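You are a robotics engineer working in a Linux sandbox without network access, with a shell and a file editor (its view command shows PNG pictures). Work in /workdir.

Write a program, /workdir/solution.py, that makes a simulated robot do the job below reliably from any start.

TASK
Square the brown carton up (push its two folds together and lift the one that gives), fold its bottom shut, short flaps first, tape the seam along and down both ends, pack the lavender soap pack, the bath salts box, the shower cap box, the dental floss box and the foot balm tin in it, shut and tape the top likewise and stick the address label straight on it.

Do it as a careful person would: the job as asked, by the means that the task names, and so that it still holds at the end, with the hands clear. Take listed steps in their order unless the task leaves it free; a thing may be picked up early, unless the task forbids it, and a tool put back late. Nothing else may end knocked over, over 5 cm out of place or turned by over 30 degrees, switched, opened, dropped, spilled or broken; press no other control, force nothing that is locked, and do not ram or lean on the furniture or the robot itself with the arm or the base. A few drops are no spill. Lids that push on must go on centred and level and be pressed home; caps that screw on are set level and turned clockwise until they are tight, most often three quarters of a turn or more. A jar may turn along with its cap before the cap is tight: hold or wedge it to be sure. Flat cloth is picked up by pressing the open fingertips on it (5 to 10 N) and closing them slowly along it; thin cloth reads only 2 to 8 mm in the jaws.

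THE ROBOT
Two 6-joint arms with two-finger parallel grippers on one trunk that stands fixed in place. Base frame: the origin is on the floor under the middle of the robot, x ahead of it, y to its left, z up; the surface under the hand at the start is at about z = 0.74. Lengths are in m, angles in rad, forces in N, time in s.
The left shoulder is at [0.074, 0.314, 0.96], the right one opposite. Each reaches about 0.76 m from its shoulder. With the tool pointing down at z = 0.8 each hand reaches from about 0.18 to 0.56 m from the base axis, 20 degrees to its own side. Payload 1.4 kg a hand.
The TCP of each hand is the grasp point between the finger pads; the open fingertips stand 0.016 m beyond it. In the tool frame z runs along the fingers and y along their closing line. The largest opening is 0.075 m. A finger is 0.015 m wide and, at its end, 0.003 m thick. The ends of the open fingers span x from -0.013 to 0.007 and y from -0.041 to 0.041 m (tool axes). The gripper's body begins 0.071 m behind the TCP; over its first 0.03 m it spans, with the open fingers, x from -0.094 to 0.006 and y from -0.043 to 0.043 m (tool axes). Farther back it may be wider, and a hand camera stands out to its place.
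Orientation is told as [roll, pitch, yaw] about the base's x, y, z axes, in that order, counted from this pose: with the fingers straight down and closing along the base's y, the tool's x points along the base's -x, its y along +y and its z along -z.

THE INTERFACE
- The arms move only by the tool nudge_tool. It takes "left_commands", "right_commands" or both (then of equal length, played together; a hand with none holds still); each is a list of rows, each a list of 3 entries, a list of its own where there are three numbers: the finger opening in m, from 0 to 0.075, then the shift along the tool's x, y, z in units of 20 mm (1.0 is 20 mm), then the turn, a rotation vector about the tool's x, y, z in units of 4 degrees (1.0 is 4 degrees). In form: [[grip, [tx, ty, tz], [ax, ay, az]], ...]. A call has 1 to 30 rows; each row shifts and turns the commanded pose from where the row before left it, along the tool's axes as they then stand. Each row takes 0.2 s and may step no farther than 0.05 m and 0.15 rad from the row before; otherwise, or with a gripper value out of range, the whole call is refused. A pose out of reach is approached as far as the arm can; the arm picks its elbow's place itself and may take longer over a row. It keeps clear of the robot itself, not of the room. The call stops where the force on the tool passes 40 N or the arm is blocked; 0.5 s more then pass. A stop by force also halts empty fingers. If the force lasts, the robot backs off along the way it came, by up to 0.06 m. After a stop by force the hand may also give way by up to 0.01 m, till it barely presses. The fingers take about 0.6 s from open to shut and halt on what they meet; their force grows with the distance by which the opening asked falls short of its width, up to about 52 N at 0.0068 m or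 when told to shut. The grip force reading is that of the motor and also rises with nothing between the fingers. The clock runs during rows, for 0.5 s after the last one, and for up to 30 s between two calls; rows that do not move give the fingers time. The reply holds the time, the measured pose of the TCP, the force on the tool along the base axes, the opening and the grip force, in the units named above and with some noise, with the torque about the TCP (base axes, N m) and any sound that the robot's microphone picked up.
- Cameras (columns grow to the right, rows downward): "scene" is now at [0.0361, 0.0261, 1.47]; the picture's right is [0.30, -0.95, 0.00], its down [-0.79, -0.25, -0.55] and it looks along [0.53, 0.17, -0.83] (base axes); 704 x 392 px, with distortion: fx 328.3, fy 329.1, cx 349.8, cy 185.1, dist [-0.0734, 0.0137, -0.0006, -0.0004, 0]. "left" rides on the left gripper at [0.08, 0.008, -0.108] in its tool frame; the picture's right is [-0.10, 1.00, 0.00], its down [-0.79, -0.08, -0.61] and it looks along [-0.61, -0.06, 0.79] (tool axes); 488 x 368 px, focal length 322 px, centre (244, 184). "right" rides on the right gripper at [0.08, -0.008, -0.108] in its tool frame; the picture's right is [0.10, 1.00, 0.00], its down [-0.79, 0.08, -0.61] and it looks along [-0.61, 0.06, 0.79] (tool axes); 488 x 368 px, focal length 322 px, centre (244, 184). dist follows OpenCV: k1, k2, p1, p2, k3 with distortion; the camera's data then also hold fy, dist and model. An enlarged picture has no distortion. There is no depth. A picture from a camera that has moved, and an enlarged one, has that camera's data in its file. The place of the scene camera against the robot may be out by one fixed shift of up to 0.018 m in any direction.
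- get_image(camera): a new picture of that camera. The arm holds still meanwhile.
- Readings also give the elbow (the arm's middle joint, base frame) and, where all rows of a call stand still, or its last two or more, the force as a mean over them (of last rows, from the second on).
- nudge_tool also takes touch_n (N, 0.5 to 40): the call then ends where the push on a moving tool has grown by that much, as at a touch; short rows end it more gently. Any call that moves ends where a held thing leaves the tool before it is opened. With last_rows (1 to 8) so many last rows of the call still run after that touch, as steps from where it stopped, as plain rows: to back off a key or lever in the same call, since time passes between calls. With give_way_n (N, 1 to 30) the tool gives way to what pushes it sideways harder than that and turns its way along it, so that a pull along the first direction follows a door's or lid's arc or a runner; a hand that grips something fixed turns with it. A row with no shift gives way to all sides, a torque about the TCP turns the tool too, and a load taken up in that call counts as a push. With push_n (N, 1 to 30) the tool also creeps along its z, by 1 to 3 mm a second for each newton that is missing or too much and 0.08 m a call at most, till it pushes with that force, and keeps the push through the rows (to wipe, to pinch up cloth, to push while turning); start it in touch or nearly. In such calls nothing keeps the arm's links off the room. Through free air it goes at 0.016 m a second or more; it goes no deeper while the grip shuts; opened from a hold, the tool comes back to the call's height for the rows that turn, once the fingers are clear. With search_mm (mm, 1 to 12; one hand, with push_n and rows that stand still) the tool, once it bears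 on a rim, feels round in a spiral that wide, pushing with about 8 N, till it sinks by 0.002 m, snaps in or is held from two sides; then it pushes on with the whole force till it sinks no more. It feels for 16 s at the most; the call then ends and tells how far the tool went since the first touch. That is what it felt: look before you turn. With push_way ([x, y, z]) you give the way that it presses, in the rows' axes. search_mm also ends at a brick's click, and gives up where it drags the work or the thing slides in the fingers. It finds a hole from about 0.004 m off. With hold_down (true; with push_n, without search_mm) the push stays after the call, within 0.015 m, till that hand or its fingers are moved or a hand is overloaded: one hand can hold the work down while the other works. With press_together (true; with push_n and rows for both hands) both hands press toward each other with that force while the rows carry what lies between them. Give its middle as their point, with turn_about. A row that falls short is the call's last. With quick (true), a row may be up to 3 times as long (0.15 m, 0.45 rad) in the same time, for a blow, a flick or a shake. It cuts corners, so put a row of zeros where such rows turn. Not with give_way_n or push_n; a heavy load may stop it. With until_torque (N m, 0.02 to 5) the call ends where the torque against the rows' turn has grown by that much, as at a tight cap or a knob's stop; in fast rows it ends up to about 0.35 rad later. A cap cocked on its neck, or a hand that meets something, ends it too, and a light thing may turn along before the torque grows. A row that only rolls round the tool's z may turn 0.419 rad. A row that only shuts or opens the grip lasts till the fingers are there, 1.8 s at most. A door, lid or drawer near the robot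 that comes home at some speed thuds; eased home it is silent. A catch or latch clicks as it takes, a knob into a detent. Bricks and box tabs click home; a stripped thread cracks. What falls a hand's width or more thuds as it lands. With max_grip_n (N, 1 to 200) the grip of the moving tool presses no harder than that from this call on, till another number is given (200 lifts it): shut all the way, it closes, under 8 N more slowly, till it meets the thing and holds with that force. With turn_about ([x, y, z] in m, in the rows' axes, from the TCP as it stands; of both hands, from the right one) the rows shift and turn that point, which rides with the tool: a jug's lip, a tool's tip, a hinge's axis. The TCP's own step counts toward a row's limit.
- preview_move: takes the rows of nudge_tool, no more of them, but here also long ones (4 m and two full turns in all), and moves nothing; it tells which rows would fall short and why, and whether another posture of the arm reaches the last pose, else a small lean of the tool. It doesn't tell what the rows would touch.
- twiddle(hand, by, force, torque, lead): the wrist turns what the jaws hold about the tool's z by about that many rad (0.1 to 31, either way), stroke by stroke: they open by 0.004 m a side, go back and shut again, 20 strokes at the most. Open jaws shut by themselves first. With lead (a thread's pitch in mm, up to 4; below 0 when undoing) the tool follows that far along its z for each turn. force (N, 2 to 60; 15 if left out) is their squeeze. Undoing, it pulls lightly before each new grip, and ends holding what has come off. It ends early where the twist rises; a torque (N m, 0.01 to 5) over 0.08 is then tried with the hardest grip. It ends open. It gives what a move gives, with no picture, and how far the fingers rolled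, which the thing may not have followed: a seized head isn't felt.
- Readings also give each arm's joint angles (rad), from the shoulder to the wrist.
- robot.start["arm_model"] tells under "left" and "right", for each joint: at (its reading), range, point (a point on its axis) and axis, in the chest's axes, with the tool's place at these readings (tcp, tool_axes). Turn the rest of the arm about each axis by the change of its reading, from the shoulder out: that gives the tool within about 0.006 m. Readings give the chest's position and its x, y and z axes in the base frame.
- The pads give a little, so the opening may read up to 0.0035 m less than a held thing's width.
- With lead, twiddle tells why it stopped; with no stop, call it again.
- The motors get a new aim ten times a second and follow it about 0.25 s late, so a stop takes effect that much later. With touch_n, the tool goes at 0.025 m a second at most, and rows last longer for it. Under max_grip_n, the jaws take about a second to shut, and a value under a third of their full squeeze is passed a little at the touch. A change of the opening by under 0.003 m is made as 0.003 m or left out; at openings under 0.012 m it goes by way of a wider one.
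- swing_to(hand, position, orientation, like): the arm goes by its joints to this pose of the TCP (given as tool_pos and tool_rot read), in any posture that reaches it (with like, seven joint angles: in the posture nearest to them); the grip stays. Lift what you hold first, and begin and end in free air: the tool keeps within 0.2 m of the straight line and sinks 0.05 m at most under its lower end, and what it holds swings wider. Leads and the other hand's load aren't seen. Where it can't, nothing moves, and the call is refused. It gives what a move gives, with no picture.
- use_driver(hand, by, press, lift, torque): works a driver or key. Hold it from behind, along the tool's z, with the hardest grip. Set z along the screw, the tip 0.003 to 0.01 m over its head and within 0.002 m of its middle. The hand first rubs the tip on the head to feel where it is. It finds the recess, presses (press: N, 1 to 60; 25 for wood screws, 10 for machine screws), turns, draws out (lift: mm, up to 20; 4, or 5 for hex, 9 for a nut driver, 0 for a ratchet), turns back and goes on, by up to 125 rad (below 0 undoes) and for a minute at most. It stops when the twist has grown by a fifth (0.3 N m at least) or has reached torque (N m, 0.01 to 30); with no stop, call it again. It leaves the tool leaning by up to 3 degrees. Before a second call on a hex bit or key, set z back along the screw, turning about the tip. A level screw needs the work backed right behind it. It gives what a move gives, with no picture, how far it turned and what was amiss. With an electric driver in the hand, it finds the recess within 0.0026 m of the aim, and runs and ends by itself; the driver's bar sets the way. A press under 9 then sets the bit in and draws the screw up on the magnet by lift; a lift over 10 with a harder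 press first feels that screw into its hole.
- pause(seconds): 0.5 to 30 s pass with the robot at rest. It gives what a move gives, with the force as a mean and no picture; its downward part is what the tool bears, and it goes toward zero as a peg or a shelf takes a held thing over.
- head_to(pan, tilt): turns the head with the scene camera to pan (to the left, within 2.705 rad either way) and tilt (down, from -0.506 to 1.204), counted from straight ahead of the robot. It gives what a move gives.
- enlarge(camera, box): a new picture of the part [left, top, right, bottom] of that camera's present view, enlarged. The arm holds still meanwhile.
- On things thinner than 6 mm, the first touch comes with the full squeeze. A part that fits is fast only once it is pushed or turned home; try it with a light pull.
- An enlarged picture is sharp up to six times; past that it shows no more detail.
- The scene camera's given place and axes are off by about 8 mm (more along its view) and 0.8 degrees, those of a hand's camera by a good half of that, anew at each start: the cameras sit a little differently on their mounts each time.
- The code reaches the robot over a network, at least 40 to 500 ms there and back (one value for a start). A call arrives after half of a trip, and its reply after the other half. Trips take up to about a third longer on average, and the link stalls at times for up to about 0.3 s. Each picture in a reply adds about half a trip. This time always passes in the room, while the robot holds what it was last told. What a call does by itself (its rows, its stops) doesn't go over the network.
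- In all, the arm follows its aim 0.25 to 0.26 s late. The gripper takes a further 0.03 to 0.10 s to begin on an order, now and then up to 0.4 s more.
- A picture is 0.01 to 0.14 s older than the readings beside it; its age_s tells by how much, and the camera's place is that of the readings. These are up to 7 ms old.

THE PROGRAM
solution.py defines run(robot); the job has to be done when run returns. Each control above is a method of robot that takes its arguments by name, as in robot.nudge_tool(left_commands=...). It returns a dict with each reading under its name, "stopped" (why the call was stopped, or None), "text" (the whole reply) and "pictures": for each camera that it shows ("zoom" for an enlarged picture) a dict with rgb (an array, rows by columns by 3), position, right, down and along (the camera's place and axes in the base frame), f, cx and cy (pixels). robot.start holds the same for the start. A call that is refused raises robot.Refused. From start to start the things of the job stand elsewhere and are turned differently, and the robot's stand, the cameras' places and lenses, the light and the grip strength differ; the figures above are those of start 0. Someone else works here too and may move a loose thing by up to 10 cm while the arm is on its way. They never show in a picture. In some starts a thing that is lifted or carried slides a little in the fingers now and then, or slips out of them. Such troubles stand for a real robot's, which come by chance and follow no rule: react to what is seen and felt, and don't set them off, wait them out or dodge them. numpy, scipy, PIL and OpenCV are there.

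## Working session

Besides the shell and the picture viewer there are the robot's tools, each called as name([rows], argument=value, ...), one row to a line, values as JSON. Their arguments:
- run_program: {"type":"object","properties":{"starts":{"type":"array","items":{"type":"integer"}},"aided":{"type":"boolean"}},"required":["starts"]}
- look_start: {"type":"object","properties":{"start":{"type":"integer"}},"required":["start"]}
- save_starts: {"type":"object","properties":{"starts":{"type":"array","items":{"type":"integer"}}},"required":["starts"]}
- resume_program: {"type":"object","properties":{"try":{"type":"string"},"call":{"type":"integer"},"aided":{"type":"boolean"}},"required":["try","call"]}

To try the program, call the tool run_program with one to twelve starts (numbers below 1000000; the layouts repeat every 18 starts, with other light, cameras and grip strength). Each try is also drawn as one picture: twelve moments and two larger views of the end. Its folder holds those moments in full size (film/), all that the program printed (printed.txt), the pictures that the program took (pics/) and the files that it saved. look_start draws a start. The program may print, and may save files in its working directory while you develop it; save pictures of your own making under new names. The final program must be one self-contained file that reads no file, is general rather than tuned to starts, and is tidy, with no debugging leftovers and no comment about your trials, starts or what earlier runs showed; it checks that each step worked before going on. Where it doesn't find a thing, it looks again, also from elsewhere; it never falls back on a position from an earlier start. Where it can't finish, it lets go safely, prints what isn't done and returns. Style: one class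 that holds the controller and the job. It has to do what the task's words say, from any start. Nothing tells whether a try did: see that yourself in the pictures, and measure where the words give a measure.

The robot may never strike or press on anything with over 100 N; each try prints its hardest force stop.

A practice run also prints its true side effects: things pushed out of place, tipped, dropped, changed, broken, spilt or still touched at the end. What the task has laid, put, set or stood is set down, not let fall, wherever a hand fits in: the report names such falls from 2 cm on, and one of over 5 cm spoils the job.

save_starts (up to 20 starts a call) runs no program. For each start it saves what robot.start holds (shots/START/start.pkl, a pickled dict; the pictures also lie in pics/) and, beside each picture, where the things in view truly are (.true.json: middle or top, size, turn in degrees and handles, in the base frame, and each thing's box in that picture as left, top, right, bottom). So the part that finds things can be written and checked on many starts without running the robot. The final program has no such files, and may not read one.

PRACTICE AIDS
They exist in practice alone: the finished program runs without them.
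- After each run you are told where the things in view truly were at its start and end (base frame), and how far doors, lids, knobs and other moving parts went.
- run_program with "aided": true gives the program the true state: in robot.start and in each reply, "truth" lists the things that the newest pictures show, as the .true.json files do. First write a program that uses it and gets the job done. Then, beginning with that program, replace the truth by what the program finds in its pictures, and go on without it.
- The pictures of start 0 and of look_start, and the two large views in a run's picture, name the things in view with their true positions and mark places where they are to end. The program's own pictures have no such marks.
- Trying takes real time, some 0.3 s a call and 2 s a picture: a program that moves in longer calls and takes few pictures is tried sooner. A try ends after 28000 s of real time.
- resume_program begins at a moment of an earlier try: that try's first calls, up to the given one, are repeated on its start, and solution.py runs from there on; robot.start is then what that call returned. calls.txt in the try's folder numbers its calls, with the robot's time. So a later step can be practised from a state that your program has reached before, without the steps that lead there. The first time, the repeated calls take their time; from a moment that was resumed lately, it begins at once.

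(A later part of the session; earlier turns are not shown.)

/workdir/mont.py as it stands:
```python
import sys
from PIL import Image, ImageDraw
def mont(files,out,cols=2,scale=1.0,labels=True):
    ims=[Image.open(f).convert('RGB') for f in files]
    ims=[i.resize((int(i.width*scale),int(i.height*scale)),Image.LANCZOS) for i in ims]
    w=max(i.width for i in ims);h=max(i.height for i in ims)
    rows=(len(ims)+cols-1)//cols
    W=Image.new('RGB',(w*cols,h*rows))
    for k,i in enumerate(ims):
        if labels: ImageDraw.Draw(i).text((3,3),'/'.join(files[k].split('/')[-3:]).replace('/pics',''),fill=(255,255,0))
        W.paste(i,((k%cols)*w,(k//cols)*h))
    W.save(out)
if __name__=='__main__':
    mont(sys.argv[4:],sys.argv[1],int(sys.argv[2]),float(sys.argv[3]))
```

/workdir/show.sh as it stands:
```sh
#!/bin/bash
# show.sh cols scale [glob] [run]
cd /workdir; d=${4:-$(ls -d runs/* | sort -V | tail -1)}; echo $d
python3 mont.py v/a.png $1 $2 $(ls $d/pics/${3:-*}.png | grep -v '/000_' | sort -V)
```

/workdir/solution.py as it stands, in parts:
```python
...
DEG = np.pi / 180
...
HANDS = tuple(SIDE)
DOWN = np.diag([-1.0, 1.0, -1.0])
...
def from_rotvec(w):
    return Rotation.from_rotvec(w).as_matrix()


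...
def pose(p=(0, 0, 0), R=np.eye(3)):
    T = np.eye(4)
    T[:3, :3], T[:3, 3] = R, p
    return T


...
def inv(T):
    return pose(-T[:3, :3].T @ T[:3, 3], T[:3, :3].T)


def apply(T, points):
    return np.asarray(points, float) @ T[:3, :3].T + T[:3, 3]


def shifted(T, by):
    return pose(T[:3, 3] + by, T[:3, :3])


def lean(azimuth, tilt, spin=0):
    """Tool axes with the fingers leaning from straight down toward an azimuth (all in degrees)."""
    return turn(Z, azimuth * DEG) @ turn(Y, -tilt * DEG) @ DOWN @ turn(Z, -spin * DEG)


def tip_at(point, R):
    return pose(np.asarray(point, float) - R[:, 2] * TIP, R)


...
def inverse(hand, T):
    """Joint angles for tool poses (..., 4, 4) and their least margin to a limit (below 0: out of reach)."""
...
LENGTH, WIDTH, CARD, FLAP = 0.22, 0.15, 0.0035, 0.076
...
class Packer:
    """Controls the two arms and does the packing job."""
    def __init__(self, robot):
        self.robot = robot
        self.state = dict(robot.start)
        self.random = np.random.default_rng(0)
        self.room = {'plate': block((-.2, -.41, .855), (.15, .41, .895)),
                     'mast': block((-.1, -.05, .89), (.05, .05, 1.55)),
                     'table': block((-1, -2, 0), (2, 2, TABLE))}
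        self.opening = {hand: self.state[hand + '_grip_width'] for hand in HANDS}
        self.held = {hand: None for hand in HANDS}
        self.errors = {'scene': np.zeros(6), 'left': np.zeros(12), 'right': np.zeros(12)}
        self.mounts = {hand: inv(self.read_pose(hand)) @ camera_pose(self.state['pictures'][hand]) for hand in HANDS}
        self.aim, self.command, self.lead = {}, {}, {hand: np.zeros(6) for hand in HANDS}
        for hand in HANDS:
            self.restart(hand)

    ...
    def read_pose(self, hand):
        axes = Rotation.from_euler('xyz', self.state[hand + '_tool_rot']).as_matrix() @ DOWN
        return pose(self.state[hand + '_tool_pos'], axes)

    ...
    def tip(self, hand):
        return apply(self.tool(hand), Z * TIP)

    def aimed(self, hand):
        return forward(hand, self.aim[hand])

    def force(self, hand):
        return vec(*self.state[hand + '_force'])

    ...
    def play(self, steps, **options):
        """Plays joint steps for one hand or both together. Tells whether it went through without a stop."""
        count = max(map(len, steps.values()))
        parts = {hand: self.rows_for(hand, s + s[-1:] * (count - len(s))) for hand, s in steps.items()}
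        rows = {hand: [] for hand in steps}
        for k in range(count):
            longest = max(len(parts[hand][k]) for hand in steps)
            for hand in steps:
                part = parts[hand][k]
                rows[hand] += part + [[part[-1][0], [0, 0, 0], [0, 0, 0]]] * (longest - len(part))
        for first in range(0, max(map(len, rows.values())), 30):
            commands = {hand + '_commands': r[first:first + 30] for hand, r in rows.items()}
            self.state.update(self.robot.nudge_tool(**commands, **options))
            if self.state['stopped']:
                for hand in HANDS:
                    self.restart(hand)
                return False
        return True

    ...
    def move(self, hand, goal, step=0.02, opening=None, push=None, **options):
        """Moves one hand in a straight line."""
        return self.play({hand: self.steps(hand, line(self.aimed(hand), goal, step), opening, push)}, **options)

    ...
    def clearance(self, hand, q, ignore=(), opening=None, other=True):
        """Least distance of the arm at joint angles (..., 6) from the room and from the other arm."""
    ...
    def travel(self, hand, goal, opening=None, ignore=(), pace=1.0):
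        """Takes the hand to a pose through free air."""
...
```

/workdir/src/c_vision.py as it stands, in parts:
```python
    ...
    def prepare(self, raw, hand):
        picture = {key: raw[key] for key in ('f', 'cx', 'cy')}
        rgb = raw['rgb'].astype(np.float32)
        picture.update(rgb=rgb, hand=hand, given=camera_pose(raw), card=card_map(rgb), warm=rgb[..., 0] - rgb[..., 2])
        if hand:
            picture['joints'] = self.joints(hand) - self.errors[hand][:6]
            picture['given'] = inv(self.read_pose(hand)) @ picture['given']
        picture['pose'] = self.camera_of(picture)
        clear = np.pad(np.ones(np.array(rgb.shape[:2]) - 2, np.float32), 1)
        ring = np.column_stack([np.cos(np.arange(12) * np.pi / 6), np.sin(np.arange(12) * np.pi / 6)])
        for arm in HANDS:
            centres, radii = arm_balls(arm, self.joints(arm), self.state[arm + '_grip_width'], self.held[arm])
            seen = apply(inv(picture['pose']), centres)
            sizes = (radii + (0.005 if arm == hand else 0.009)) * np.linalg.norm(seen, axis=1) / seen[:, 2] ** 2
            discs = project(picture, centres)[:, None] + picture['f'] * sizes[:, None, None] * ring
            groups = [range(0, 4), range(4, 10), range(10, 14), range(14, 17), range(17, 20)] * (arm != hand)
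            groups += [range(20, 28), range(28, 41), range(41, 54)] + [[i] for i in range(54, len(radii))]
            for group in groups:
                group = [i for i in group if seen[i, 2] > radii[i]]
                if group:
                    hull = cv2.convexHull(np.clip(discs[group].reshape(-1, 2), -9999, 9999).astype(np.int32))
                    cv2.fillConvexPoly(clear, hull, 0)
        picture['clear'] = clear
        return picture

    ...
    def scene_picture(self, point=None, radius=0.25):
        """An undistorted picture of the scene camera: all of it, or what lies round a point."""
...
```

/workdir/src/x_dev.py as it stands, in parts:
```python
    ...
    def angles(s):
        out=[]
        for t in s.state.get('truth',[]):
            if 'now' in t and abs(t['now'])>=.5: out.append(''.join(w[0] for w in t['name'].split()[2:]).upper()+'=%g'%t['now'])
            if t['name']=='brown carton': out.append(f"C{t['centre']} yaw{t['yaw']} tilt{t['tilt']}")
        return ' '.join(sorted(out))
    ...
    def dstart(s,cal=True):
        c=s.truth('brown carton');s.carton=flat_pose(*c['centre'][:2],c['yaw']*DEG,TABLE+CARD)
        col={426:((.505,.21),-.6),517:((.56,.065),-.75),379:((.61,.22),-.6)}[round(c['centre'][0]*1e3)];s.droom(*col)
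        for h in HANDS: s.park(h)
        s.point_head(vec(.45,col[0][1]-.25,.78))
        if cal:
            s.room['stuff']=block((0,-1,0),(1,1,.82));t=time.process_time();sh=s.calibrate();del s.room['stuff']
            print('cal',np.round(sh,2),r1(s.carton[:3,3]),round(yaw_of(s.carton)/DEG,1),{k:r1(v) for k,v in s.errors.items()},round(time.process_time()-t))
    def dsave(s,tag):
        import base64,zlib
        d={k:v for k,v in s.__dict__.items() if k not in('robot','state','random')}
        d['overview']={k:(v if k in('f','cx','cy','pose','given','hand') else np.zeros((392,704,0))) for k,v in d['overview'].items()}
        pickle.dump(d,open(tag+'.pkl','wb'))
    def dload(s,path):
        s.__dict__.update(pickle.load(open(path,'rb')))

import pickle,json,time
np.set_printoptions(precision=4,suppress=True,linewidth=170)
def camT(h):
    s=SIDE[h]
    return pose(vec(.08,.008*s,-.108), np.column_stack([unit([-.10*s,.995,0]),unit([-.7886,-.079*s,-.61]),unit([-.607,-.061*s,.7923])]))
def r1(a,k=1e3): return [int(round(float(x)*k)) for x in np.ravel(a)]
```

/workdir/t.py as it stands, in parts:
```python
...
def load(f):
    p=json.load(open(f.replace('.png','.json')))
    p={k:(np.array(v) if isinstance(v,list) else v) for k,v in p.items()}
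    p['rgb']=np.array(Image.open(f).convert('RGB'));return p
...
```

run_program(starts=[1,3], aided=true)

```text
start 1: the program ran to its end; ended at 104 s after 43 calls; force stops 0; side effects: none; picture: runs/020_start1/film.png
truly, at the start (base frame, m): brown carton middle [0.517, -0.131, 0.742], turned -85.0 degrees; lavender soap pack middle [0.289, 0.158, 0.754], turned -56.0 degrees; brown carton inside top [0.473, -0.135, 0.818], turned -85.0 degrees; bath salts box middle [0.363, 0.059, 0.759], turned -101.0 degrees; shower cap box middle [0.474, 0.295, 0.751], turned 76.0 degrees; dental floss box middle [0.406, 0.175, 0.75], turned 119.0 degrees; foot balm tin middle [0.486, 0.14, 0.752], turned 167.0 degrees; address label middle [0.692, -0.28, 0.815], turned -90.0 degrees; brown carton left bottom flap middle [0.429, -0.103, 0.748], turned to 0.0 degrees (shut 90.0, open 0.0); brown carton right bottom flap middle [0.448, -0.323, 0.744], turned to -0.0 degrees (shut 90.0, open 0.0); brown carton front bottom flap middle [0.428, -0.139, 0.742], turned to 0.0 degrees (shut 90.0, open 0.0); brown carton back bottom flap middle [0.441, -0.288, 0.751], turned to 0.0 degrees (shut 90.0, open 0.0); brown carton left wall middle [0.514, -0.096, 0.748], turned to 2.0 degrees (shut 90.0, open 0.0); blue tape gun middle [0.556, -0.496, 0.769], turned 14.0 degrees; brown carton left top flap middle [0.599, -0.089, 0.748], turned to 0.0 degrees (shut 90.0, open 0.0); brown carton back wall middle [0.53, -0.281, 0.751], turned to 178.0 degrees (shut 90.0, open 0.0)
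truly, at the end (base frame, m): brown carton middle [0.519, -0.131, 0.742], turned -85.0 degrees; lavender soap pack middle [0.289, 0.158, 0.754], turned -56.0 degrees; brown carton inside top [0.475, -0.135, 0.818], turned -85.0 degrees; bath salts box middle [0.363, 0.059, 0.759], turned -101.0 degrees; shower cap box middle [0.474, 0.295, 0.751], turned 76.0 degrees; dental floss box middle [0.406, 0.175, 0.75], turned 119.0 degrees; foot balm tin middle [0.486, 0.14, 0.752], turned 167.0 degrees; address label middle [0.692, -0.28, 0.815], turned -90.0 degrees; brown carton right bottom flap middle [0.449, -0.322, 0.744], turned to 0.0 degrees (shut 90.0, open 0.0); brown carton back bottom flap middle [0.443, -0.287, 0.751], turned to 0.0 degrees (shut 90.0, open 0.0); brown carton back wall middle [0.531, -0.28, 0.751], turned to 178.0 degrees (shut 90.0, open 0.0); blue tape gun middle [0.556, -0.496, 0.769], turned 14.0 degrees; brown carton front bottom flap middle [0.431, -0.138, 0.742], turned to 0.0 degrees (shut 90.0, open 0.0)
truly, parts that move: brown carton left bottom flap turns from 90 (shut) to 0 (open) degrees: 0 at the start, 0 to 0 on the way, 0 at the end; brown carton right bottom flap turns from 90 (shut) to 0 (open) degrees: -0 at the start, -0 to -0 on the way, 0 at the end; brown carton front bottom flap turns from 90 (shut) to 0 (open) degrees: 0 at the start, 0 to 0 on the way, 0 at the end; brown carton back bottom flap turns from 90 (shut) to 0 (open) degrees: 0 at the start, 0 to 0 on the way, 0 at the end; brown carton left wall turns from 90 (shut) to 0 (open) degrees: 2 at the start, 2 to 2 on the way, 2 at the end; brown carton left top flap turns from 90 (shut) to 0 (open) degrees: 0 at the start, 0 to 0 on the way, 0 at the end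; brown carton back wall turns from 90 (shut) to 0 (open) degrees: 178 at the start, 178 to 178 on the way, 178 at the end; brown carton front top flap turns from 90 (shut) to 0 (open) degrees: 0 at the start, 0 to 0 on the way, 0 at the end
cal [0.99 0.99 1.   0.   0.99 1.   0.   0.   1.   1.02 0.82 1.   1.  ] [516, -130, 743] -85.3 {'scene': [-6, -3, 2, -2, 8, -3], 'left': [12, 4, 3, 3, 43, 18, -1, -4, -4, 0, 8, 4], 'right': [-1, 1, 0, 6, -11, -29, -2, 0, -1, 3, 3, 0]} 3
left [0, -2, 2] [ 1.  -0.6  2.1]
the left hand cannot reach that far
the left hand cannot reach that far
right [3, 1, 2] [-3.1 -1.3  4.8]
right [0, -2, 6] [-1.3 -0.3  9. ]
the right hand cannot reach that far

start 3: the program ran to its end; ended at 108 s after 48 calls; force stops 0; side effects: none; picture: runs/020_start3/film.png
truly, at the start (base frame, m): brown carton middle [0.379, 0.023, 0.742], turned -77.0 degrees; lavender soap pack middle [0.339, 0.287, 0.754], turned -87.0 degrees; brown carton inside top [0.336, 0.013, 0.818], turned -77.0 degrees; bath salts box middle [0.438, 0.247, 0.759], turned -167.0 degrees; shower cap box middle [0.44, 0.381, 0.751], turned 96.0 degrees; dental floss box middle [0.333, 0.392, 0.75], turned -95.0 degrees; foot balm tin middle [0.546, 0.271, 0.752], turned 167.0 degrees; address label middle [0.731, -0.111, 0.815], turned -102.0 degrees; brown carton front bottom flap middle [0.292, 0.003, 0.742], turned to 0.0 degrees (shut 90.0, open 0.0); brown carton left bottom flap middle [0.288, 0.038, 0.748], turned to 0.0 degrees (shut 90.0, open 0.0); brown carton back bottom flap middle [0.325, -0.143, 0.751], turned to 0.0 degrees (shut 90.0, open 0.0); brown carton left wall middle [0.371, 0.057, 0.748], turned to 2.0 degrees (shut 90.0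, open 0.0); brown carton back wall middle [0.412, -0.124, 0.751], turned to 178.0 degrees (shut 90.0, open 0.0); brown carton left top flap middle [0.454, 0.076, 0.748], turned to 0.0 degrees (shut 90.0, open 0.0); brown carton front top flap middle [0.466, 0.042, 0.742], turned to 0.0 degrees (shut 90.0, open 0.0); brown carton back top flap middle [0.499, -0.104, 0.751], turned to 0.0 degrees (shut 90.0, open 0.0)
truly, at the end (base frame, m): brown carton middle [0.406, -0.004, 0.742], turned -86.0 degrees; lavender soap pack middle [0.339, 0.287, 0.754], turned -87.0 degrees; brown carton inside top [0.362, -0.007, 0.818], turned -86.0 degrees; bath salts box middle [0.438, 0.247, 0.759], turned -167.0 degrees; shower cap box middle [0.44, 0.381, 0.751], turned 96.0 degrees; dental floss box middle [0.333, 0.392, 0.75], turned -95.0 degrees; foot balm tin middle [0.546, 0.271, 0.752], turned 167.0 degrees; address label middle [0.731, -0.111, 0.815], turned -102.0 degrees; brown carton right bottom flap middle [0.334, -0.195, 0.744], turned to 0.0 degrees (shut 90.0, open 0.0); brown carton back bottom flap middle [0.328, -0.16, 0.751], turned to 0.0 degrees (shut 90.0, open 0.0); brown carton right wall middle [0.419, -0.189, 0.744], turned to 2.0 degrees (shut 90.0, open 0.0); brown carton back wall middle [0.417, -0.154, 0.751], turned to 178.0 degrees (shut 90.0, open 0.0); blue tape gun middle [0.558, -0.366, 0.769], turned -10.0 degrees; brown carton right top flap middle [0.504, -0.183, 0.744], turned to 0.0 degrees (shut 90.0, open 0.0)
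truly, parts that move: brown carton front bottom flap turns from 90 (shut) to 0 (open) degrees: 0 at the start, 0 to 0 on the way, 0 at the end; brown carton left bottom flap turns from 90 (shut) to 0 (open) degrees: 0 at the start, 0 to 0 on the way, 0 at the end; brown carton back bottom flap turns from 90 (shut) to 0 (open) degrees: 0 at the start, 0 to 0 on the way, 0 at the end; brown carton left wall turns from 90 (shut) to 0 (open) degrees: 2 at the start, 2 to 2 on the way, 2 at the end; brown carton back wall turns from 90 (shut) to 0 (open) degrees: 178 at the start, 178 to 178 on the way, 178 at the end; brown carton left top flap turns from 90 (shut) to 0 (open) degrees: 0 at the start, 0 to 0 on the way, 0 at the end; brown carton front top flap turns from 90 (shut) to 0 (open) degrees: 0 at the start, 0 to 0 on the way, 0 at the end; brown carton back top flap turns from 90 (shut) to 0 (open) degrees: 0 at the start, 0 to 0 on the way, 0 at the end
cal [1.   0.99 1.01 1.   1.04 0.   0.   1.01 1.02 0.   0.   0.   0.98] [377, 17, 743] -77.9 {'scene': [-6, -11, -8, -10, 1, -14], 'left': [4, 3, 3, -8, -8, -11, 2, -4, 1, 6, 1, 1], 'right': [-24, 5, 8, 17, -14, 12, -2, -2, 7, 2, -1, 3]} 3
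left [1, -5, 1] [-1.6  1.7  5.6]
the left hand cannot reach that far
left [15, -17, 31] [-2.7  4.2  6.1]
right [4, 3, 1] [-1.5 -1.8  5.5]
right [0, -1, 5] [-3.1 -1.  11. ]
right [27, 9, 28] [-4.2 -2.6  9.7]
```

```bash
cd /workdir && ./show.sh 7 .41 '*[tm]'
```

```text
runs/020_start3
```

View /workdir/v/a.png

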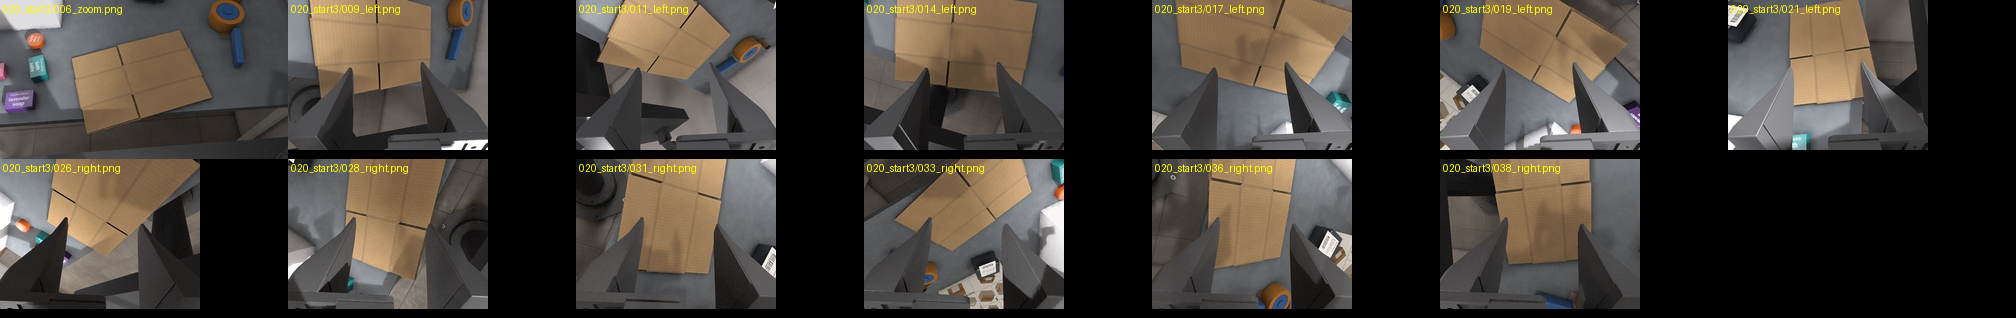

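```bash
cd /workdir && python3 - <<'EOF'
s=open('src/c_vision.py').read()
s=s.replace("group = [i for i in group if seen[i, 2] > radii[i]]","group = [i for i in group if seen[i, 2] > max(radii[i], 0.45 * np.linalg.norm(seen[i]))]")
open('src/c_vision.py','w').write(s)
s=open('src/x_dev.py').read()
a=s.index("    def dsave");b=s.index("\nimport pickle,json,time")
s=s[:a]+'''    def dsave(s,tag):
        d={k:v for k,v in s.__dict__.items() if k not in('robot','state','random','dscene')}
        d['overview']={k:(v if k in('f','cx','cy','pose','given','hand') else np.zeros((392,704,0))) for k,v in d['overview'].items()}
        s.state.update(s.robot.pause(seconds=.5));d['_clock']=s.state['clock']
        pickle.dump(d,open(tag+'.pkl','wb'))
    def dload(s):
        import base64
        s.__dict__.update(pickle.loads(base64.b64decode(STATE)))
    def rep(s,t,P=None,w=.2,C=None):
        C=s.carton if C is None else C
        if w: s.scene_picture(apply(C,(.07,0,.03) if P is None else P),w)
        print(t,*[f"{h[0]}{r1(apply(inv(C),s.tip(h)))}F{r1(s.force(h)@C[:3,:3],1)}".replace(' ','') for h in HANDS],s.angles(),s.state['stopped'][:60] if s.state.get('stopped') else '')
'''+s[b:]
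s=s.replace("if 'now' in t and abs(t['now'])>=.5:","if 'now' in t and abs(t['now'])>=.5 and 'back wall' not in t['name']:")
s=s.replace("""out.append(f"C{t['centre']} yaw{t['yaw']} tilt{t['tilt']}")""","""out.append(f"C{r1(t['centre'])}y{t['yaw']:g}t{t['tilt']}".replace(' ',''))""")
open('src/x_dev.py','w').write(s)
EOF
cat > mk.sh <<'EOF'
#!/bin/bash
# mk.sh e.py [run tag]  : with run+tag embeds that saved state and prints the call to resume from
cd /workdir; cat src/[a-w]_*.py src/x_dev.py "$1" > solution.py
if [ -n "$2" ]; then python3 - "$2" "$3" <<'PY'
import sys,glob,base64,pickle,re
d=glob.glob('/workdir/runs/'+sys.argv[1]+'*')[0];f=glob.glob(d+'/**/'+sys.argv[2]+'.pkl',recursive=True)[0];b=open(f,'rb').read()
open('/workdir/solution.py','a').write('\nSTATE=%r\n'%base64.b64encode(b))
c=pickle.loads(b)['_clock'];print(d,c,[l.strip()[:70] for l in open(d+'/calls.txt') if 'pause' in l and any(abs(float(x)-c)<.8 for x in re.findall(r'\d+\.\d+',l))])
PY
fi
python3 -m py_compile solution.py
EOF
cat > e.py <<'EOF'
def run(robot):
    s=Packer(robot);s.dstart();s.dsave('cal')
    C=shifted(s.carton,-Z*CARD);P=lambda *a:apply(C,a)
    RL=lean(-65,40,0);RR=lean(15,45,90)
    s.travel('left',tip_at(P(-.03,0,.035),RL),opening=0)
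    s.travel('right',tip_at(P(.17,-.15,.03),RR),opening=0)
    s.move('left',tip_at(P(-.03,0,.011),RL),step=.005);s.move('left',s.aimed('left'),push=-Z*8)
    s.move('right',tip_at(P(.17,-.15,.005),RR),step=.005);s.rep('hover',C=C)
    s.move('right',tip_at(P(.17,-.116,.005),RR),step=.005);s.rep('in',C=C)
    for an in (15,30,50,70,85):
        s.move('right',tip_at(P(.17,-.05-.066*np.cos(an*DEG),.008+.066*np.sin(an*DEG)),RR),step=.005);s.rep(an,C=C)
    s.move('right',shifted(s.aimed('right'),-C[:3,1]*.07));s.rep('back',C=C)
    robot.pause(seconds=3);s.rep('wait',C=C);s.dsave('flap')
EOF
./mk.sh e.py; head -5 runs/020_start1/calls.txt
```

```text
1 2.9 s nudge_tool
2 5.0 s nudge_tool
3 6.8 s head_to
4 7.2 s get_image
5 7.8 s enlarge
```

run_program(starts=[1], aided=true)

```text
start 1: the program ran to its end; ended at 112 s after 56 calls; force stops 0; side effects: pc carton left is still touched; picture: runs/021_start1/film.png
truly, at the start (base frame, m): brown carton middle [0.517, -0.131, 0.742], turned -85.0 degrees; lavender soap pack middle [0.289, 0.158, 0.754], turned -56.0 degrees; brown carton inside top [0.473, -0.135, 0.818], turned -85.0 degrees; bath salts box middle [0.363, 0.059, 0.759], turned -101.0 degrees; shower cap box middle [0.474, 0.295, 0.751], turned 76.0 degrees; dental floss box middle [0.406, 0.175, 0.75], turned 119.0 degrees; foot balm tin middle [0.486, 0.14, 0.752], turned 167.0 degrees; address label middle [0.692, -0.28, 0.815], turned -90.0 degrees; brown carton left bottom flap middle [0.429, -0.103, 0.748], turned to 0.0 degrees (shut 90.0, open 0.0); brown carton right bottom flap middle [0.448, -0.323, 0.744], turned to -0.0 degrees (shut 90.0, open 0.0); brown carton front bottom flap middle [0.428, -0.139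, 0.742], turned to 0.0 degrees (shut 90.0, open 0.0); brown carton back bottom flap middle [0.441, -0.288, 0.751], turned to 0.0 degrees (shut 90.0, open 0.0); brown carton left wall middle [0.514, -0.096, 0.748], turned to 2.0 degrees (shut 90.0, open 0.0); blue tape gun middle [0.556, -0.496, 0.769], turned 14.0 degrees; brown carton left top flap middle [0.599, -0.089, 0.748], turned to 0.0 degrees (shut 90.0, open 0.0); brown carton back wall middle [0.53, -0.281, 0.751], turned to 178.0 degrees (shut 90.0, open 0.0)
truly, at the end (base frame, m): brown carton middle [0.517, -0.131, 0.742], turned -85.0 degrees; lavender soap pack middle [0.289, 0.158, 0.754], turned -56.0 degrees; brown carton inside top [0.473, -0.135, 0.818], turned -85.0 degrees; bath salts box middle [0.363, 0.059, 0.759], turned -101.0 degrees; dental floss box middle [0.406, 0.175, 0.75], turned 119.0 degrees; foot balm tin middle [0.486, 0.14, 0.752], turned 167.0 degrees; address label middle [0.692, -0.28, 0.815], turned -90.0 degrees; brown carton left wall middle [0.514, -0.096, 0.748], turned to 2.0 degrees (shut 90.0, open 0.0); brown carton left bottom flap middle [0.43, -0.104, 0.748], turned to 0.0 degrees (shut 90.0, open 0.0); brown carton back bottom flap middle [0.442, -0.289, 0.752], turned to -1.2 degrees (shut 90.0, open 0.0); brown carton left top flap middle [0.599, -0.089, 0.748], turned to 0.0 degrees (shut 90.0, open 0.0); brown carton front bottom flap middle [0.429, -0.139, 0.742], turned to 0.0 degrees (shut 90.0, open 0.0); brown carton right bottom flap middle [0.449, -0.323, 0.744], turned to -0.0 degrees (shut 90.0, open 0.0); brown carton front top flap middle [0.606, -0.123, 0.742], turned to 0.0 degrees (shut 90.0, open 0.0); brown carton back wall middle [0.531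, -0.281, 0.751], turned to 178.0 degrees (shut 90.0, open 0.0); brown carton back top flap middle [0.619, -0.273, 0.751], turned to 0.0 degrees (shut 90.0, open 0.0)
truly, parts that move: brown carton left bottom flap turns from 90 (shut) to 0 (open) degrees: 0 at the start, 0 to 0 on the way, 0 at the end; brown carton right bottom flap turns from 90 (shut) to 0 (open) degrees: -0 at the start, -0 to -0 on the way, -0 at the end; brown carton front bottom flap turns from 90 (shut) to 0 (open) degrees: 0 at the start, 0 to 0 on the way, 0 at the end; brown carton back bottom flap turns from 90 (shut) to 0 (open) degrees: 0 at the start, -1.2 to 0.2 on the way, -1.2 at the end; brown carton left wall turns from 90 (shut) to 0 (open) degrees: 2 at the start, 2 to 2 on the way, 2 at the end; brown carton left top flap turns from 90 (shut) to 0 (open) degrees: 0 at the start, 0 to 0 on the way, 0 at the end; brown carton back wall turns from 90 (shut) to 0 (open) degrees: 178 at the start, 178 to 178 on the way, 178 at the end; brown carton front top flap turns from 90 (shut) to 0 (open) degrees: 0 at the start, 0 to 0 on the way, 0 at the end
cal [0.99 0.99 1.   1.01 0.99 1.   1.01 1.04 0.99 1.02 0.99 1.01 1.01] [515, -129, 743] -85.3 {'scene': [-6, -3, 3, -2, 8, -3], 'left': [12, 9, -1, 4, 42, 17, 0, -3, -6, -1, 7, 3], 'right': [0, 2, 1, 6, -11, -28, -2, 0, -2, 2, 3, 0]} 3
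hover l[-31,-2,8]F[-3,-4,9] r[169,-150,5]F[0,0,4] C[517,-131,742]y-85t0 LW=2 
in l[-31,-2,8]F[-4,-3,9] r[171,-123,0]F[1,-3,-3] C[517,-131,742]y-85t0 LW=2 
15 l[-31,-2,8]F[-3,-4,9] r[170,-121,20]F[1,0,-4] BBF=-1.2 C[517,-131,742]y-85t0 LW=2 
30 l[-31,-2,8]F[-3,-3,10] r[171,-109,40]F[1,0,-3] BBF=-1.2 C[517,-131,742]y-85t0 LW=2 
50 l[-31,-2,8]F[-3,-3,10] r[170,-93,58]F[1,-2,-3] BBF=-1.2 C[517,-131,742]y-85t0 LW=2 
70 l[-31,-2,8]F[-3,-3,10] r[170,-73,71]F[2,-2,-1] BBF=-1.2 C[517,-131,742]y-85t0 LW=2 
85 l[-31,-2,8]F[-3,-3,9] r[169,-57,72]F[0,-3,2] BBF=-1.2 C[517,-131,742]y-85t0 LW=2 
back l[-31,-2,8]F[-4,-3,10] r[170,-127,71]F[-1,3,-2] BBF=-1.2 C[517,-131,742]y-85t0 LW=2 
wait l[-31,-2,8]F[-4,-3,10] r[170,-127,71]F[-1,3,-2] BBF=-1.2 C[517,-131,742]y-85t0 LW=2
```

```bash
cd /workdir && cat > e.py <<'EOF'
def run(robot):
    s=Packer(robot);s.dload()
    C=shifted(s.carton,-Z*CARD);P=lambda *a:apply(C,a);u,v=C[:3,0],C[:3,1]
    RL=lean(-50,50,0);RR=lean(15,45,90)
    s.travel('left',tip_at(P(.13,.02,.035),RL),opening=0)
    s.travel('right',tip_at(P(.15,-.15,.03),RR),opening=0)
    s.move('left',tip_at(P(.13,.02,.011),RL),step=.005);s.move('left',s.aimed('left'),push=-Z*12)
    s.move('right',tip_at(P(.15,-.15,.007),RR),step=.005);s.rep('hover',C=C)
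    s.move('right',tip_at(P(.15,-.122,.007),RR),step=.004);s.rep('in',C=C)
    s.move('right',s.aimed('right'),push=v*8);s.rep('push',C=C)
    for an in (8,15,30,50,70,85):
        s.move('right',tip_at(P(.15,-.05-.07*np.cos(an*DEG),.008+.07*np.sin(an*DEG)),RR),step=.004,push=v*(8 if an<20 else 2));s.rep(an,C=C)
    s.move('right',shifted(s.aimed('right'),-C[:3,1]*.07));s.rep('back',C=C)
    robot.pause(seconds=3);s.rep('wait',C=C);s.dsave('flap')
EOF
./mk.sh e.py 021 cal
```

```text
/workdir/runs/021_start1 73.5 ['33 73.5 s pause']
```

resume_program(try="021_start1", call=33, aided=true)

```text
start 1: the program crashed; ended at 74 s after 0 calls; force stops 0; side effects: none; picture: runs/022_start1/film.png
truly, at the start (base frame, m): brown carton middle [0.517, -0.131, 0.742], turned -85.0 degrees; lavender soap pack middle [0.289, 0.158, 0.754], turned -56.0 degrees; brown carton inside top [0.473, -0.135, 0.818], turned -85.0 degrees; bath salts box middle [0.363, 0.059, 0.759], turned -101.0 degrees; shower cap box middle [0.474, 0.295, 0.751], turned 76.0 degrees; dental floss box middle [0.406, 0.175, 0.75], turned 119.0 degrees; foot balm tin middle [0.486, 0.14, 0.752], turned 167.0 degrees; address label middle [0.692, -0.28, 0.815], turned -90.0 degrees; brown carton left bottom flap middle [0.429, -0.103, 0.748], turned to 0.0 degrees (shut 90.0, open 0.0); brown carton right bottom flap middle [0.448, -0.323, 0.744], turned to -0.0 degrees (shut 90.0, open 0.0); brown carton front bottom flap middle [0.428, -0.139, 0.742], turned to 0.0 degrees (shut 90.0, open 0.0); brown carton back bottom flap middle [0.441, -0.288, 0.751], turned to 0.0 degrees (shut 90.0, open 0.0); brown carton left wall middle [0.514, -0.096, 0.748], turned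 to 2.0 degrees (shut 90.0, open 0.0); blue tape gun middle [0.556, -0.496, 0.769], turned 14.0 degrees; brown carton left top flap middle [0.599, -0.089, 0.748], turned to 0.0 degrees (shut 90.0, open 0.0); brown carton back wall middle [0.53, -0.281, 0.751], turned to 178.0 degrees (shut 90.0, open 0.0)
truly, at the end (base frame, m): brown carton middle [0.517, -0.131, 0.742], turned -85.0 degrees; lavender soap pack middle [0.289, 0.158, 0.754], turned -56.0 degrees; brown carton inside top [0.473, -0.135, 0.818], turned -85.0 degrees; bath salts box middle [0.363, 0.059, 0.759], turned -101.0 degrees; shower cap box middle [0.474, 0.295, 0.751], turned 76.0 degrees; dental floss box middle [0.406, 0.175, 0.75], turned 119.0 degrees; foot balm tin middle [0.486, 0.14, 0.752], turned 167.0 degrees; address label middle [0.692, -0.28, 0.815], turned -90.0 degrees; brown carton right bottom flap middle [0.448, -0.323, 0.744], turned to -0.0 degrees (shut 90.0, open 0.0); brown carton back bottom flap middle [0.441, -0.288, 0.751], turned to 0.0 degrees (shut 90.0, open 0.0); brown carton back wall middle [0.53, -0.281, 0.751], turned to 178.0 degrees (shut 90.0, open 0.0); blue tape gun middle [0.556, -0.496, 0.769], turned 14.0 degrees; brown carton front bottom flap middle [0.428, -0.139, 0.742], turned to 0.0 degrees (shut 90.0, open 0.0)
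truly, parts that move: brown carton left bottom flap turns from 90 (shut) to 0 (open) degrees: 0 at the start, 0 to 0 on the way, 0 at the end; brown carton right bottom flap turns from 90 (shut) to 0 (open) degrees: -0 at the start, -0 to -0 on the way, -0 at the end; brown carton front bottom flap turns from 90 (shut) to 0 (open) degrees: 0 at the start, 0 to 0 on the way, 0 at the end; brown carton back bottom flap turns from 90 (shut) to 0 (open) degrees: 0 at the start, 0 to 0 on the way, 0 at the end; brown carton left wall turns from 90 (shut) to 0 (open) degrees: 2 at the start, 2 to 2 on the way, 2 at the end; brown carton left top flap turns from 90 (shut) to 0 (open) degrees: 0 at the start, 0 to 0 on the way, 0 at the end; brown carton back wall turns from 90 (shut) to 0 (open) degrees: 178 at the start, 178 to 178 on the way, 178 at the end; brown carton front top flap turns from 90 (shut) to 0 (open) degrees: 0 at the start, 0 to 0 on the way, 0 at the end
Traceback (most recent call last):
  File "solution.py", line 690, in run
    s=Packer(robot);s.dload()
  File "solution.py", line 322, in __init__
    self.mounts = {hand: inv(self.read_pose(hand)) @ camera_pose(self.state['pictures'][hand]) for hand in HANDS}
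                                                                 ~~~~~~~~~~~~~~~~~~~~~~^^^^^^
KeyError: 'left'
```

```bash
cd /workdir && cat >> src/x_dev.py <<'EOF'
def resume(robot):
    s=Packer.__new__(Packer);s.robot=robot;s.state=dict(robot.start);s.random=np.random.default_rng(0);s.dload();return s
EOF
sed -i 's/s=Packer(robot);s.dload()/s=resume(robot)/' e.py && ./mk.sh e.py 021 cal
```

```text
/workdir/runs/021_start1 73.5 ['33 73.5 s pause']
```

resume_program(try="021_start1", call=33, aided=true)

```text
start 1: the program crashed; ended at 74 s after 0 calls; force stops 0; side effects: none; picture: runs/023_start1/film.png
truly, at the start (base frame, m): brown carton middle [0.517, -0.131, 0.742], turned -85.0 degrees; lavender soap pack middle [0.289, 0.158, 0.754], turned -56.0 degrees; brown carton inside top [0.473, -0.135, 0.818], turned -85.0 degrees; bath salts box middle [0.363, 0.059, 0.759], turned -101.0 degrees; shower cap box middle [0.474, 0.295, 0.751], turned 76.0 degrees; dental floss box middle [0.406, 0.175, 0.75], turned 119.0 degrees; foot balm tin middle [0.486, 0.14, 0.752], turned 167.0 degrees; address label middle [0.692, -0.28, 0.815], turned -90.0 degrees; brown carton left bottom flap middle [0.429, -0.103, 0.748], turned to 0.0 degrees (shut 90.0, open 0.0); brown carton right bottom flap middle [0.448, -0.323, 0.744], turned to -0.0 degrees (shut 90.0, open 0.0); brown carton front bottom flap middle [0.428, -0.139, 0.742], turned to 0.0 degrees (shut 90.0, open 0.0); brown carton back bottom flap middle [0.441, -0.288, 0.751], turned to 0.0 degrees (shut 90.0, open 0.0); brown carton left wall middle [0.514, -0.096, 0.748], turned to 2.0 degrees (shut 90.0, open 0.0); blue tape gun middle [0.556, -0.496, 0.769],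 turned 14.0 degrees; brown carton left top flap middle [0.599, -0.089, 0.748], turned to 0.0 degrees (shut 90.0, open 0.0); brown carton back wall middle [0.53, -0.281, 0.751], turned to 178.0 degrees (shut 90.0, open 0.0)
truly, at the end (base frame, m): lavender soap pack middle [0.289, 0.158, 0.754], turned -56.0 degrees; brown carton inside top [0.473, -0.135, 0.818], turned -85.0 degrees; bath salts box middle [0.363, 0.059, 0.759], turned -101.0 degrees; shower cap box middle [0.474, 0.295, 0.751], turned 76.0 degrees; dental floss box middle [0.406, 0.175, 0.75], turned 119.0 degrees; foot balm tin middle [0.486, 0.14, 0.752], turned 167.0 degrees; address label middle [0.692, -0.28, 0.815], turned -90.0 degrees; brown carton right bottom flap middle [0.448, -0.323, 0.744], turned to -0.0 degrees (shut 90.0, open 0.0); brown carton back bottom flap middle [0.441, -0.288, 0.751], turned to 0.0 degrees (shut 90.0, open 0.0); brown carton back wall middle [0.53, -0.281, 0.751], turned to 178.0 degrees (shut 90.0, open 0.0); blue tape gun middle [0.556, -0.496, 0.769], turned 14.0 degrees; brown carton front bottom flap middle [0.428, -0.139, 0.742], turned to 0.0 degrees (shut 90.0, open 0.0)
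truly, parts that move: brown carton left bottom flap turns from 90 (shut) to 0 (open) degrees: 0 at the start, 0 to 0 on the way, 0 at the end; brown carton right bottom flap turns from 90 (shut) to 0 (open) degrees: -0 at the start, -0 to -0 on the way, -0 at the end; brown carton front bottom flap turns from 90 (shut) to 0 (open) degrees: 0 at the start, 0 to 0 on the way, 0 at the end; brown carton back bottom flap turns from 90 (shut) to 0 (open) degrees: 0 at the start, 0 to 0 on the way, 0 at the end; brown carton left wall turns from 90 (shut) to 0 (open) degrees: 2 at the start, 2 to 2 on the way, 2 at the end; brown carton left top flap turns from 90 (shut) to 0 (open) degrees: 0 at the start, 0 to 0 on the way, 0 at the end; brown carton back wall turns from 90 (shut) to 0 (open) degrees: 178 at the start, 178 to 178 on the way, 178 at the end
Traceback (most recent call last):
  File "solution.py", line 695, in run
    s.travel('left',tip_at(P(.13,.02,.035),RL),opening=0)
    ~~~~~~~~^^^^^^^^^^^^^^^^^^^^^^^^^^^^^^^^^^^^^^^^^^^^^
  File "solution.py", line 484, in travel
    raise Trouble(f'the {hand} hand cannot reach that far')
<run_path>.Trouble: the left hand cannot reach that far
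```

```bash
cd /workdir && cat > dry.py <<'EOF'
"dry run of solution.py on a perfect, contact-free robot"
import sys,pickle,numpy as np,runpy,os,io,contextlib
os.chdir('/tmp');g=runpy.run_path('/workdir/solution.py');globals().update({k:v for k,v in g.items() if not k.startswith('__')})
class Dry:
    def __init__(s):
        s.start=pickle.load(open('/workdir/shots/%s/start.pkl'%(sys.argv[1] if len(sys.argv)>1 else 1),'rb'));s.pics=s.start['pictures']
        s.T={h:pose(s.start[h+'_tool_pos'],Rotation.from_euler('xyz',s.start[h+'_tool_rot']).as_matrix()@DOWN) for h in HANDS}
        if 'STATE' in g:
            import base64;d=pickle.loads(base64.b64decode(STATE));s.T=dict(d['command'])
            for h in HANDS:s.start[h+'_grip_width']=d['opening'][h]
        s.n=0;s.start.update(s.rep())
    def rep(s):
        r={'stopped':None,'text':''}
        for h in HANDS: r[h+'_tool_pos']=list(s.T[h][:3,3]);r[h+'_tool_rot']=list(Rotation.from_matrix(s.T[h][:3,:3]@DOWN).as_euler('xyz'))
        return r
    def nudge_tool(s,**k):
        s.n+=1;r={}
        for h in HANDS:
            for gq,t,a in k.get(h+'_commands',[]): s.T[h]=s.T[h]@pose(np.array(t)*.02,from_rotvec(np.array(a)*4*DEG));r[h+'_grip_width']=gq
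        return {**s.rep(),**r}
    def pause(s,**k): return s.rep()
    head_to=pause
    def get_image(s,camera): return {'pictures':s.pics}
    def enlarge(s,camera,box): return {'pictures':{'zoom':s.pics[camera]}}
d=Dry();out=io.StringIO()
try:
    with contextlib.redirect_stdout(out): g['run'](d)
    print('dry ok',d.n,'calls',[l for l in out.getvalue().split('\n') if l.startswith('!')][:12])
except Exception:
    import traceback;print(out.getvalue()[-300:]);print(''.join(traceback.format_exc().split('\n  File')[2:])[-900:])
EOF
python3 - <<'EOF'
s=open('/workdir/src/x_dev.py').read()
s=s.replace("    def dload(s):",'''    def dbest(s,h,pts,az=range(-180,180,10),tilt=range(0,80,5),spin=(0,),ignore=('table',),pref=None):
        c=[(a,t,p) for a in az for t in tilt for p in spin]
        T=np.array([[tip_at(P,lean(*k)) for P in np.atleast_2d(pts)] for k in c]);q,m=inverse(h,T)
        sc=np.minimum(np.minimum(m.min(1),.4)/10,s.clearance(h,q,ignore).min(1))-(0 if pref is None else np.array([pref(*k) for k in c]))
        i=sc.argmax();print('!best',h,c[i],round(sc[i],3));return lean(*c[i])
    def dload(s):''')
open('/workdir/src/x_dev.py','w').write(s)
EOF
sed -i "s/RL=lean(-50,50,0);/RL=s.dbest('left',P(.07,.03,.01));/; s/P(.13,.02,/P(.07,.03,/g; s/P(.15,/P(.135,/g" e.py && ./mk.sh e.py 021 cal && python3 dry.py
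```

```text
/workdir/runs/021_start1 73.5 ['33 73.5 s pause']
dry ok 14 calls ['!best left (-70, 65, 0) 0.04']
```

resume_program(try="021_start1", call=33, aided=true)

```text
start 1: the program ran to its end; ended at 119 s after 27 calls; force stops 0; side effects: pc carton is still touched; pc carton left is still touched; picture: runs/024_start1/film.png
truly, at the start (base frame, m): brown carton middle [0.517, -0.131, 0.742], turned -85.0 degrees; lavender soap pack middle [0.289, 0.158, 0.754], turned -56.0 degrees; brown carton inside top [0.473, -0.135, 0.818], turned -85.0 degrees; bath salts box middle [0.363, 0.059, 0.759], turned -101.0 degrees; shower cap box middle [0.474, 0.295, 0.751], turned 76.0 degrees; dental floss box middle [0.406, 0.175, 0.75], turned 119.0 degrees; foot balm tin middle [0.486, 0.14, 0.752], turned 167.0 degrees; address label middle [0.692, -0.28, 0.815], turned -90.0 degrees; brown carton left bottom flap middle [0.429, -0.103, 0.748], turned to 0.0 degrees (shut 90.0, open 0.0); brown carton right bottom flap middle [0.448, -0.323, 0.744], turned to -0.0 degrees (shut 90.0, open 0.0); brown carton front bottom flap middle [0.428, -0.139, 0.742], turned to 0.0 degrees (shut 90.0, open 0.0); brown carton back bottom flap middle [0.441, -0.288, 0.751], turned to 0.0 degrees (shut 90.0, open 0.0); brown carton left wall middle [0.514, -0.096, 0.748], turned to 2.0 degrees (shut 90.0, open 0.0); blue tape gun middle [0.556, -0.496, 0.769], turned 14.0 degrees; brown carton left top flap middle [0.599, -0.089, 0.748], turned to 0.0 degrees (shut 90.0, open 0.0); brown carton back wall middle [0.53, -0.281, 0.751], turned to 178.0 degrees (shut 90.0, open 0.0)
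truly, at the end (base frame, m): brown carton middle [0.522, -0.134, 0.742], turned -85.0 degrees; lavender soap pack middle [0.289, 0.158, 0.754], turned -56.0 degrees; brown carton inside top [0.477, -0.138, 0.818], turned -85.0 degrees; bath salts box middle [0.363, 0.059, 0.759], turned -101.0 degrees; shower cap box middle [0.474, 0.295, 0.751], turned 76.0 degrees; dental floss box middle [0.406, 0.175, 0.75], turned 119.0 degrees; foot balm tin middle [0.486, 0.14, 0.752], turned 167.0 degrees; address label middle [0.692, -0.28, 0.815], turned -90.0 degrees; brown carton front top flap middle [0.61, -0.126, 0.742], turned to 0.0 degrees (shut 90.0, open 0.0); brown carton back bottom flap middle [0.446, -0.291, 0.751], turned to 0.3 degrees (shut 90.0, open 0.0); brown carton back wall middle [0.535, -0.284, 0.751], turned to 178.0 degrees (shut 90.0, open 0.0); brown carton left wall middle [0.519, -0.099, 0.748], turned to 2.0 degrees (shut 90.0, open 0.0); brown carton left top flap middle [0.603, -0.092, 0.748], turned to 0.0 degrees (shut 90.0, open 0.0); brown carton back top flap middle [0.623, -0.276, 0.751], turned to -0.7 degrees (shut 90.0, open 0.0); brown carton front bottom flap middle [0.433, -0.142, 0.742], turned to 0.4 degrees (shut 90.0, open 0.0); brown carton left bottom flap middle [0.434, -0.107, 0.748], turned to -0.2 degrees (shut 90.0, open 0.0)
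truly, parts that move: brown carton left bottom flap turns from 90 (shut) to 0 (open) degrees: 0 at the start, -0.2 to 0 on the way, -0.2 at the end; brown carton right bottom flap turns from 90 (shut) to 0 (open) degrees: -0 at the start, -0.1 to -0 on the way, -0.1 at the end; brown carton front bottom flap turns from 90 (shut) to 0 (open) degrees: 0 at the start, 0 to 0.4 on the way, 0.4 at the end; brown carton back bottom flap turns from 90 (shut) to 0 (open) degrees: 0 at the start, -13.4 to 0.3 on the way, 0.3 at the end; brown carton left wall turns from 90 (shut) to 0 (open) degrees: 2 at the start, 2 to 2 on the way, 2 at the end; brown carton left top flap turns from 90 (shut) to 0 (open) degrees: 0 at the start, 0 to 0 on the way, 0 at the end; brown carton back wall turns from 90 (shut) to 0 (open) degrees: 178 at the start, 178 to 178 on the way, 178 at the end; brown carton front top flap turns from 90 (shut) to 0 (open) degrees: 0 at the start, 0 to 0 on the way, 0 at the end
!best left (-70, 65, 0) 0.04
hover l[73,35,29]F[1,1,19] r[136,-149,7]F[-1,0,5] C[521,-136,742]y-86t0 LW=2 
in l[73,36,29]F[1,1,19] r[136,-126,5]F[-1,-2,-1] C[520,-135,742]y-86t0 LW=2 
push l[72,37,28]F[1,1,19] r[136,-119,12]F[-1,-8,-2] BBF=-4.8 C[522,-135,742]y-85t0 LW=2 
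8 l[72,37,28]F[2,1,18] r[136,-118,17]F[-1,-8,-7] BBF=-8.7 C[522,-134,742]y-85t0 LW=2 
15 l[72,37,28]F[1,0,19] r[136,-117,24]F[-1,-6,-7] BBF=-13.4 BTF=1 C[522,-134,742]y-85t0 LW=2 
30 l[72,37,28]F[2,1,19] r[135,-100,54]F[-1,0,-3] BTF=-0.7 C[522,-134,742]y-85t0 LW=2 
50 l[72,37,28]F[1,1,20] r[133,-84,72]F[0,0,-3] BTF=-0.7 C[522,-134,742]y-85t0 LW=2 
70 l[72,37,28]F[2,0,20] r[135,-63,84]F[0,0,-3] BTF=-0.7 C[522,-134,742]y-85t0 LW=2 
85 l[72,37,27]F[1,1,19] r[134,-46,89]F[0,-2,1] BTF=-0.7 C[522,-134,742]y-85t0 LW=2 
back l[72,36,27]F[0,1,20] r[134,-127,78]F[1,3,-2] BTF=-0.7 C[522,-134,742]y-85t0 LW=2 
wait l[72,36,27]F[0,1,20] r[134,-127,78]F[1,3,-2] BTF=-0.7 C[522,-134,742]y-85t0 LW=2
```

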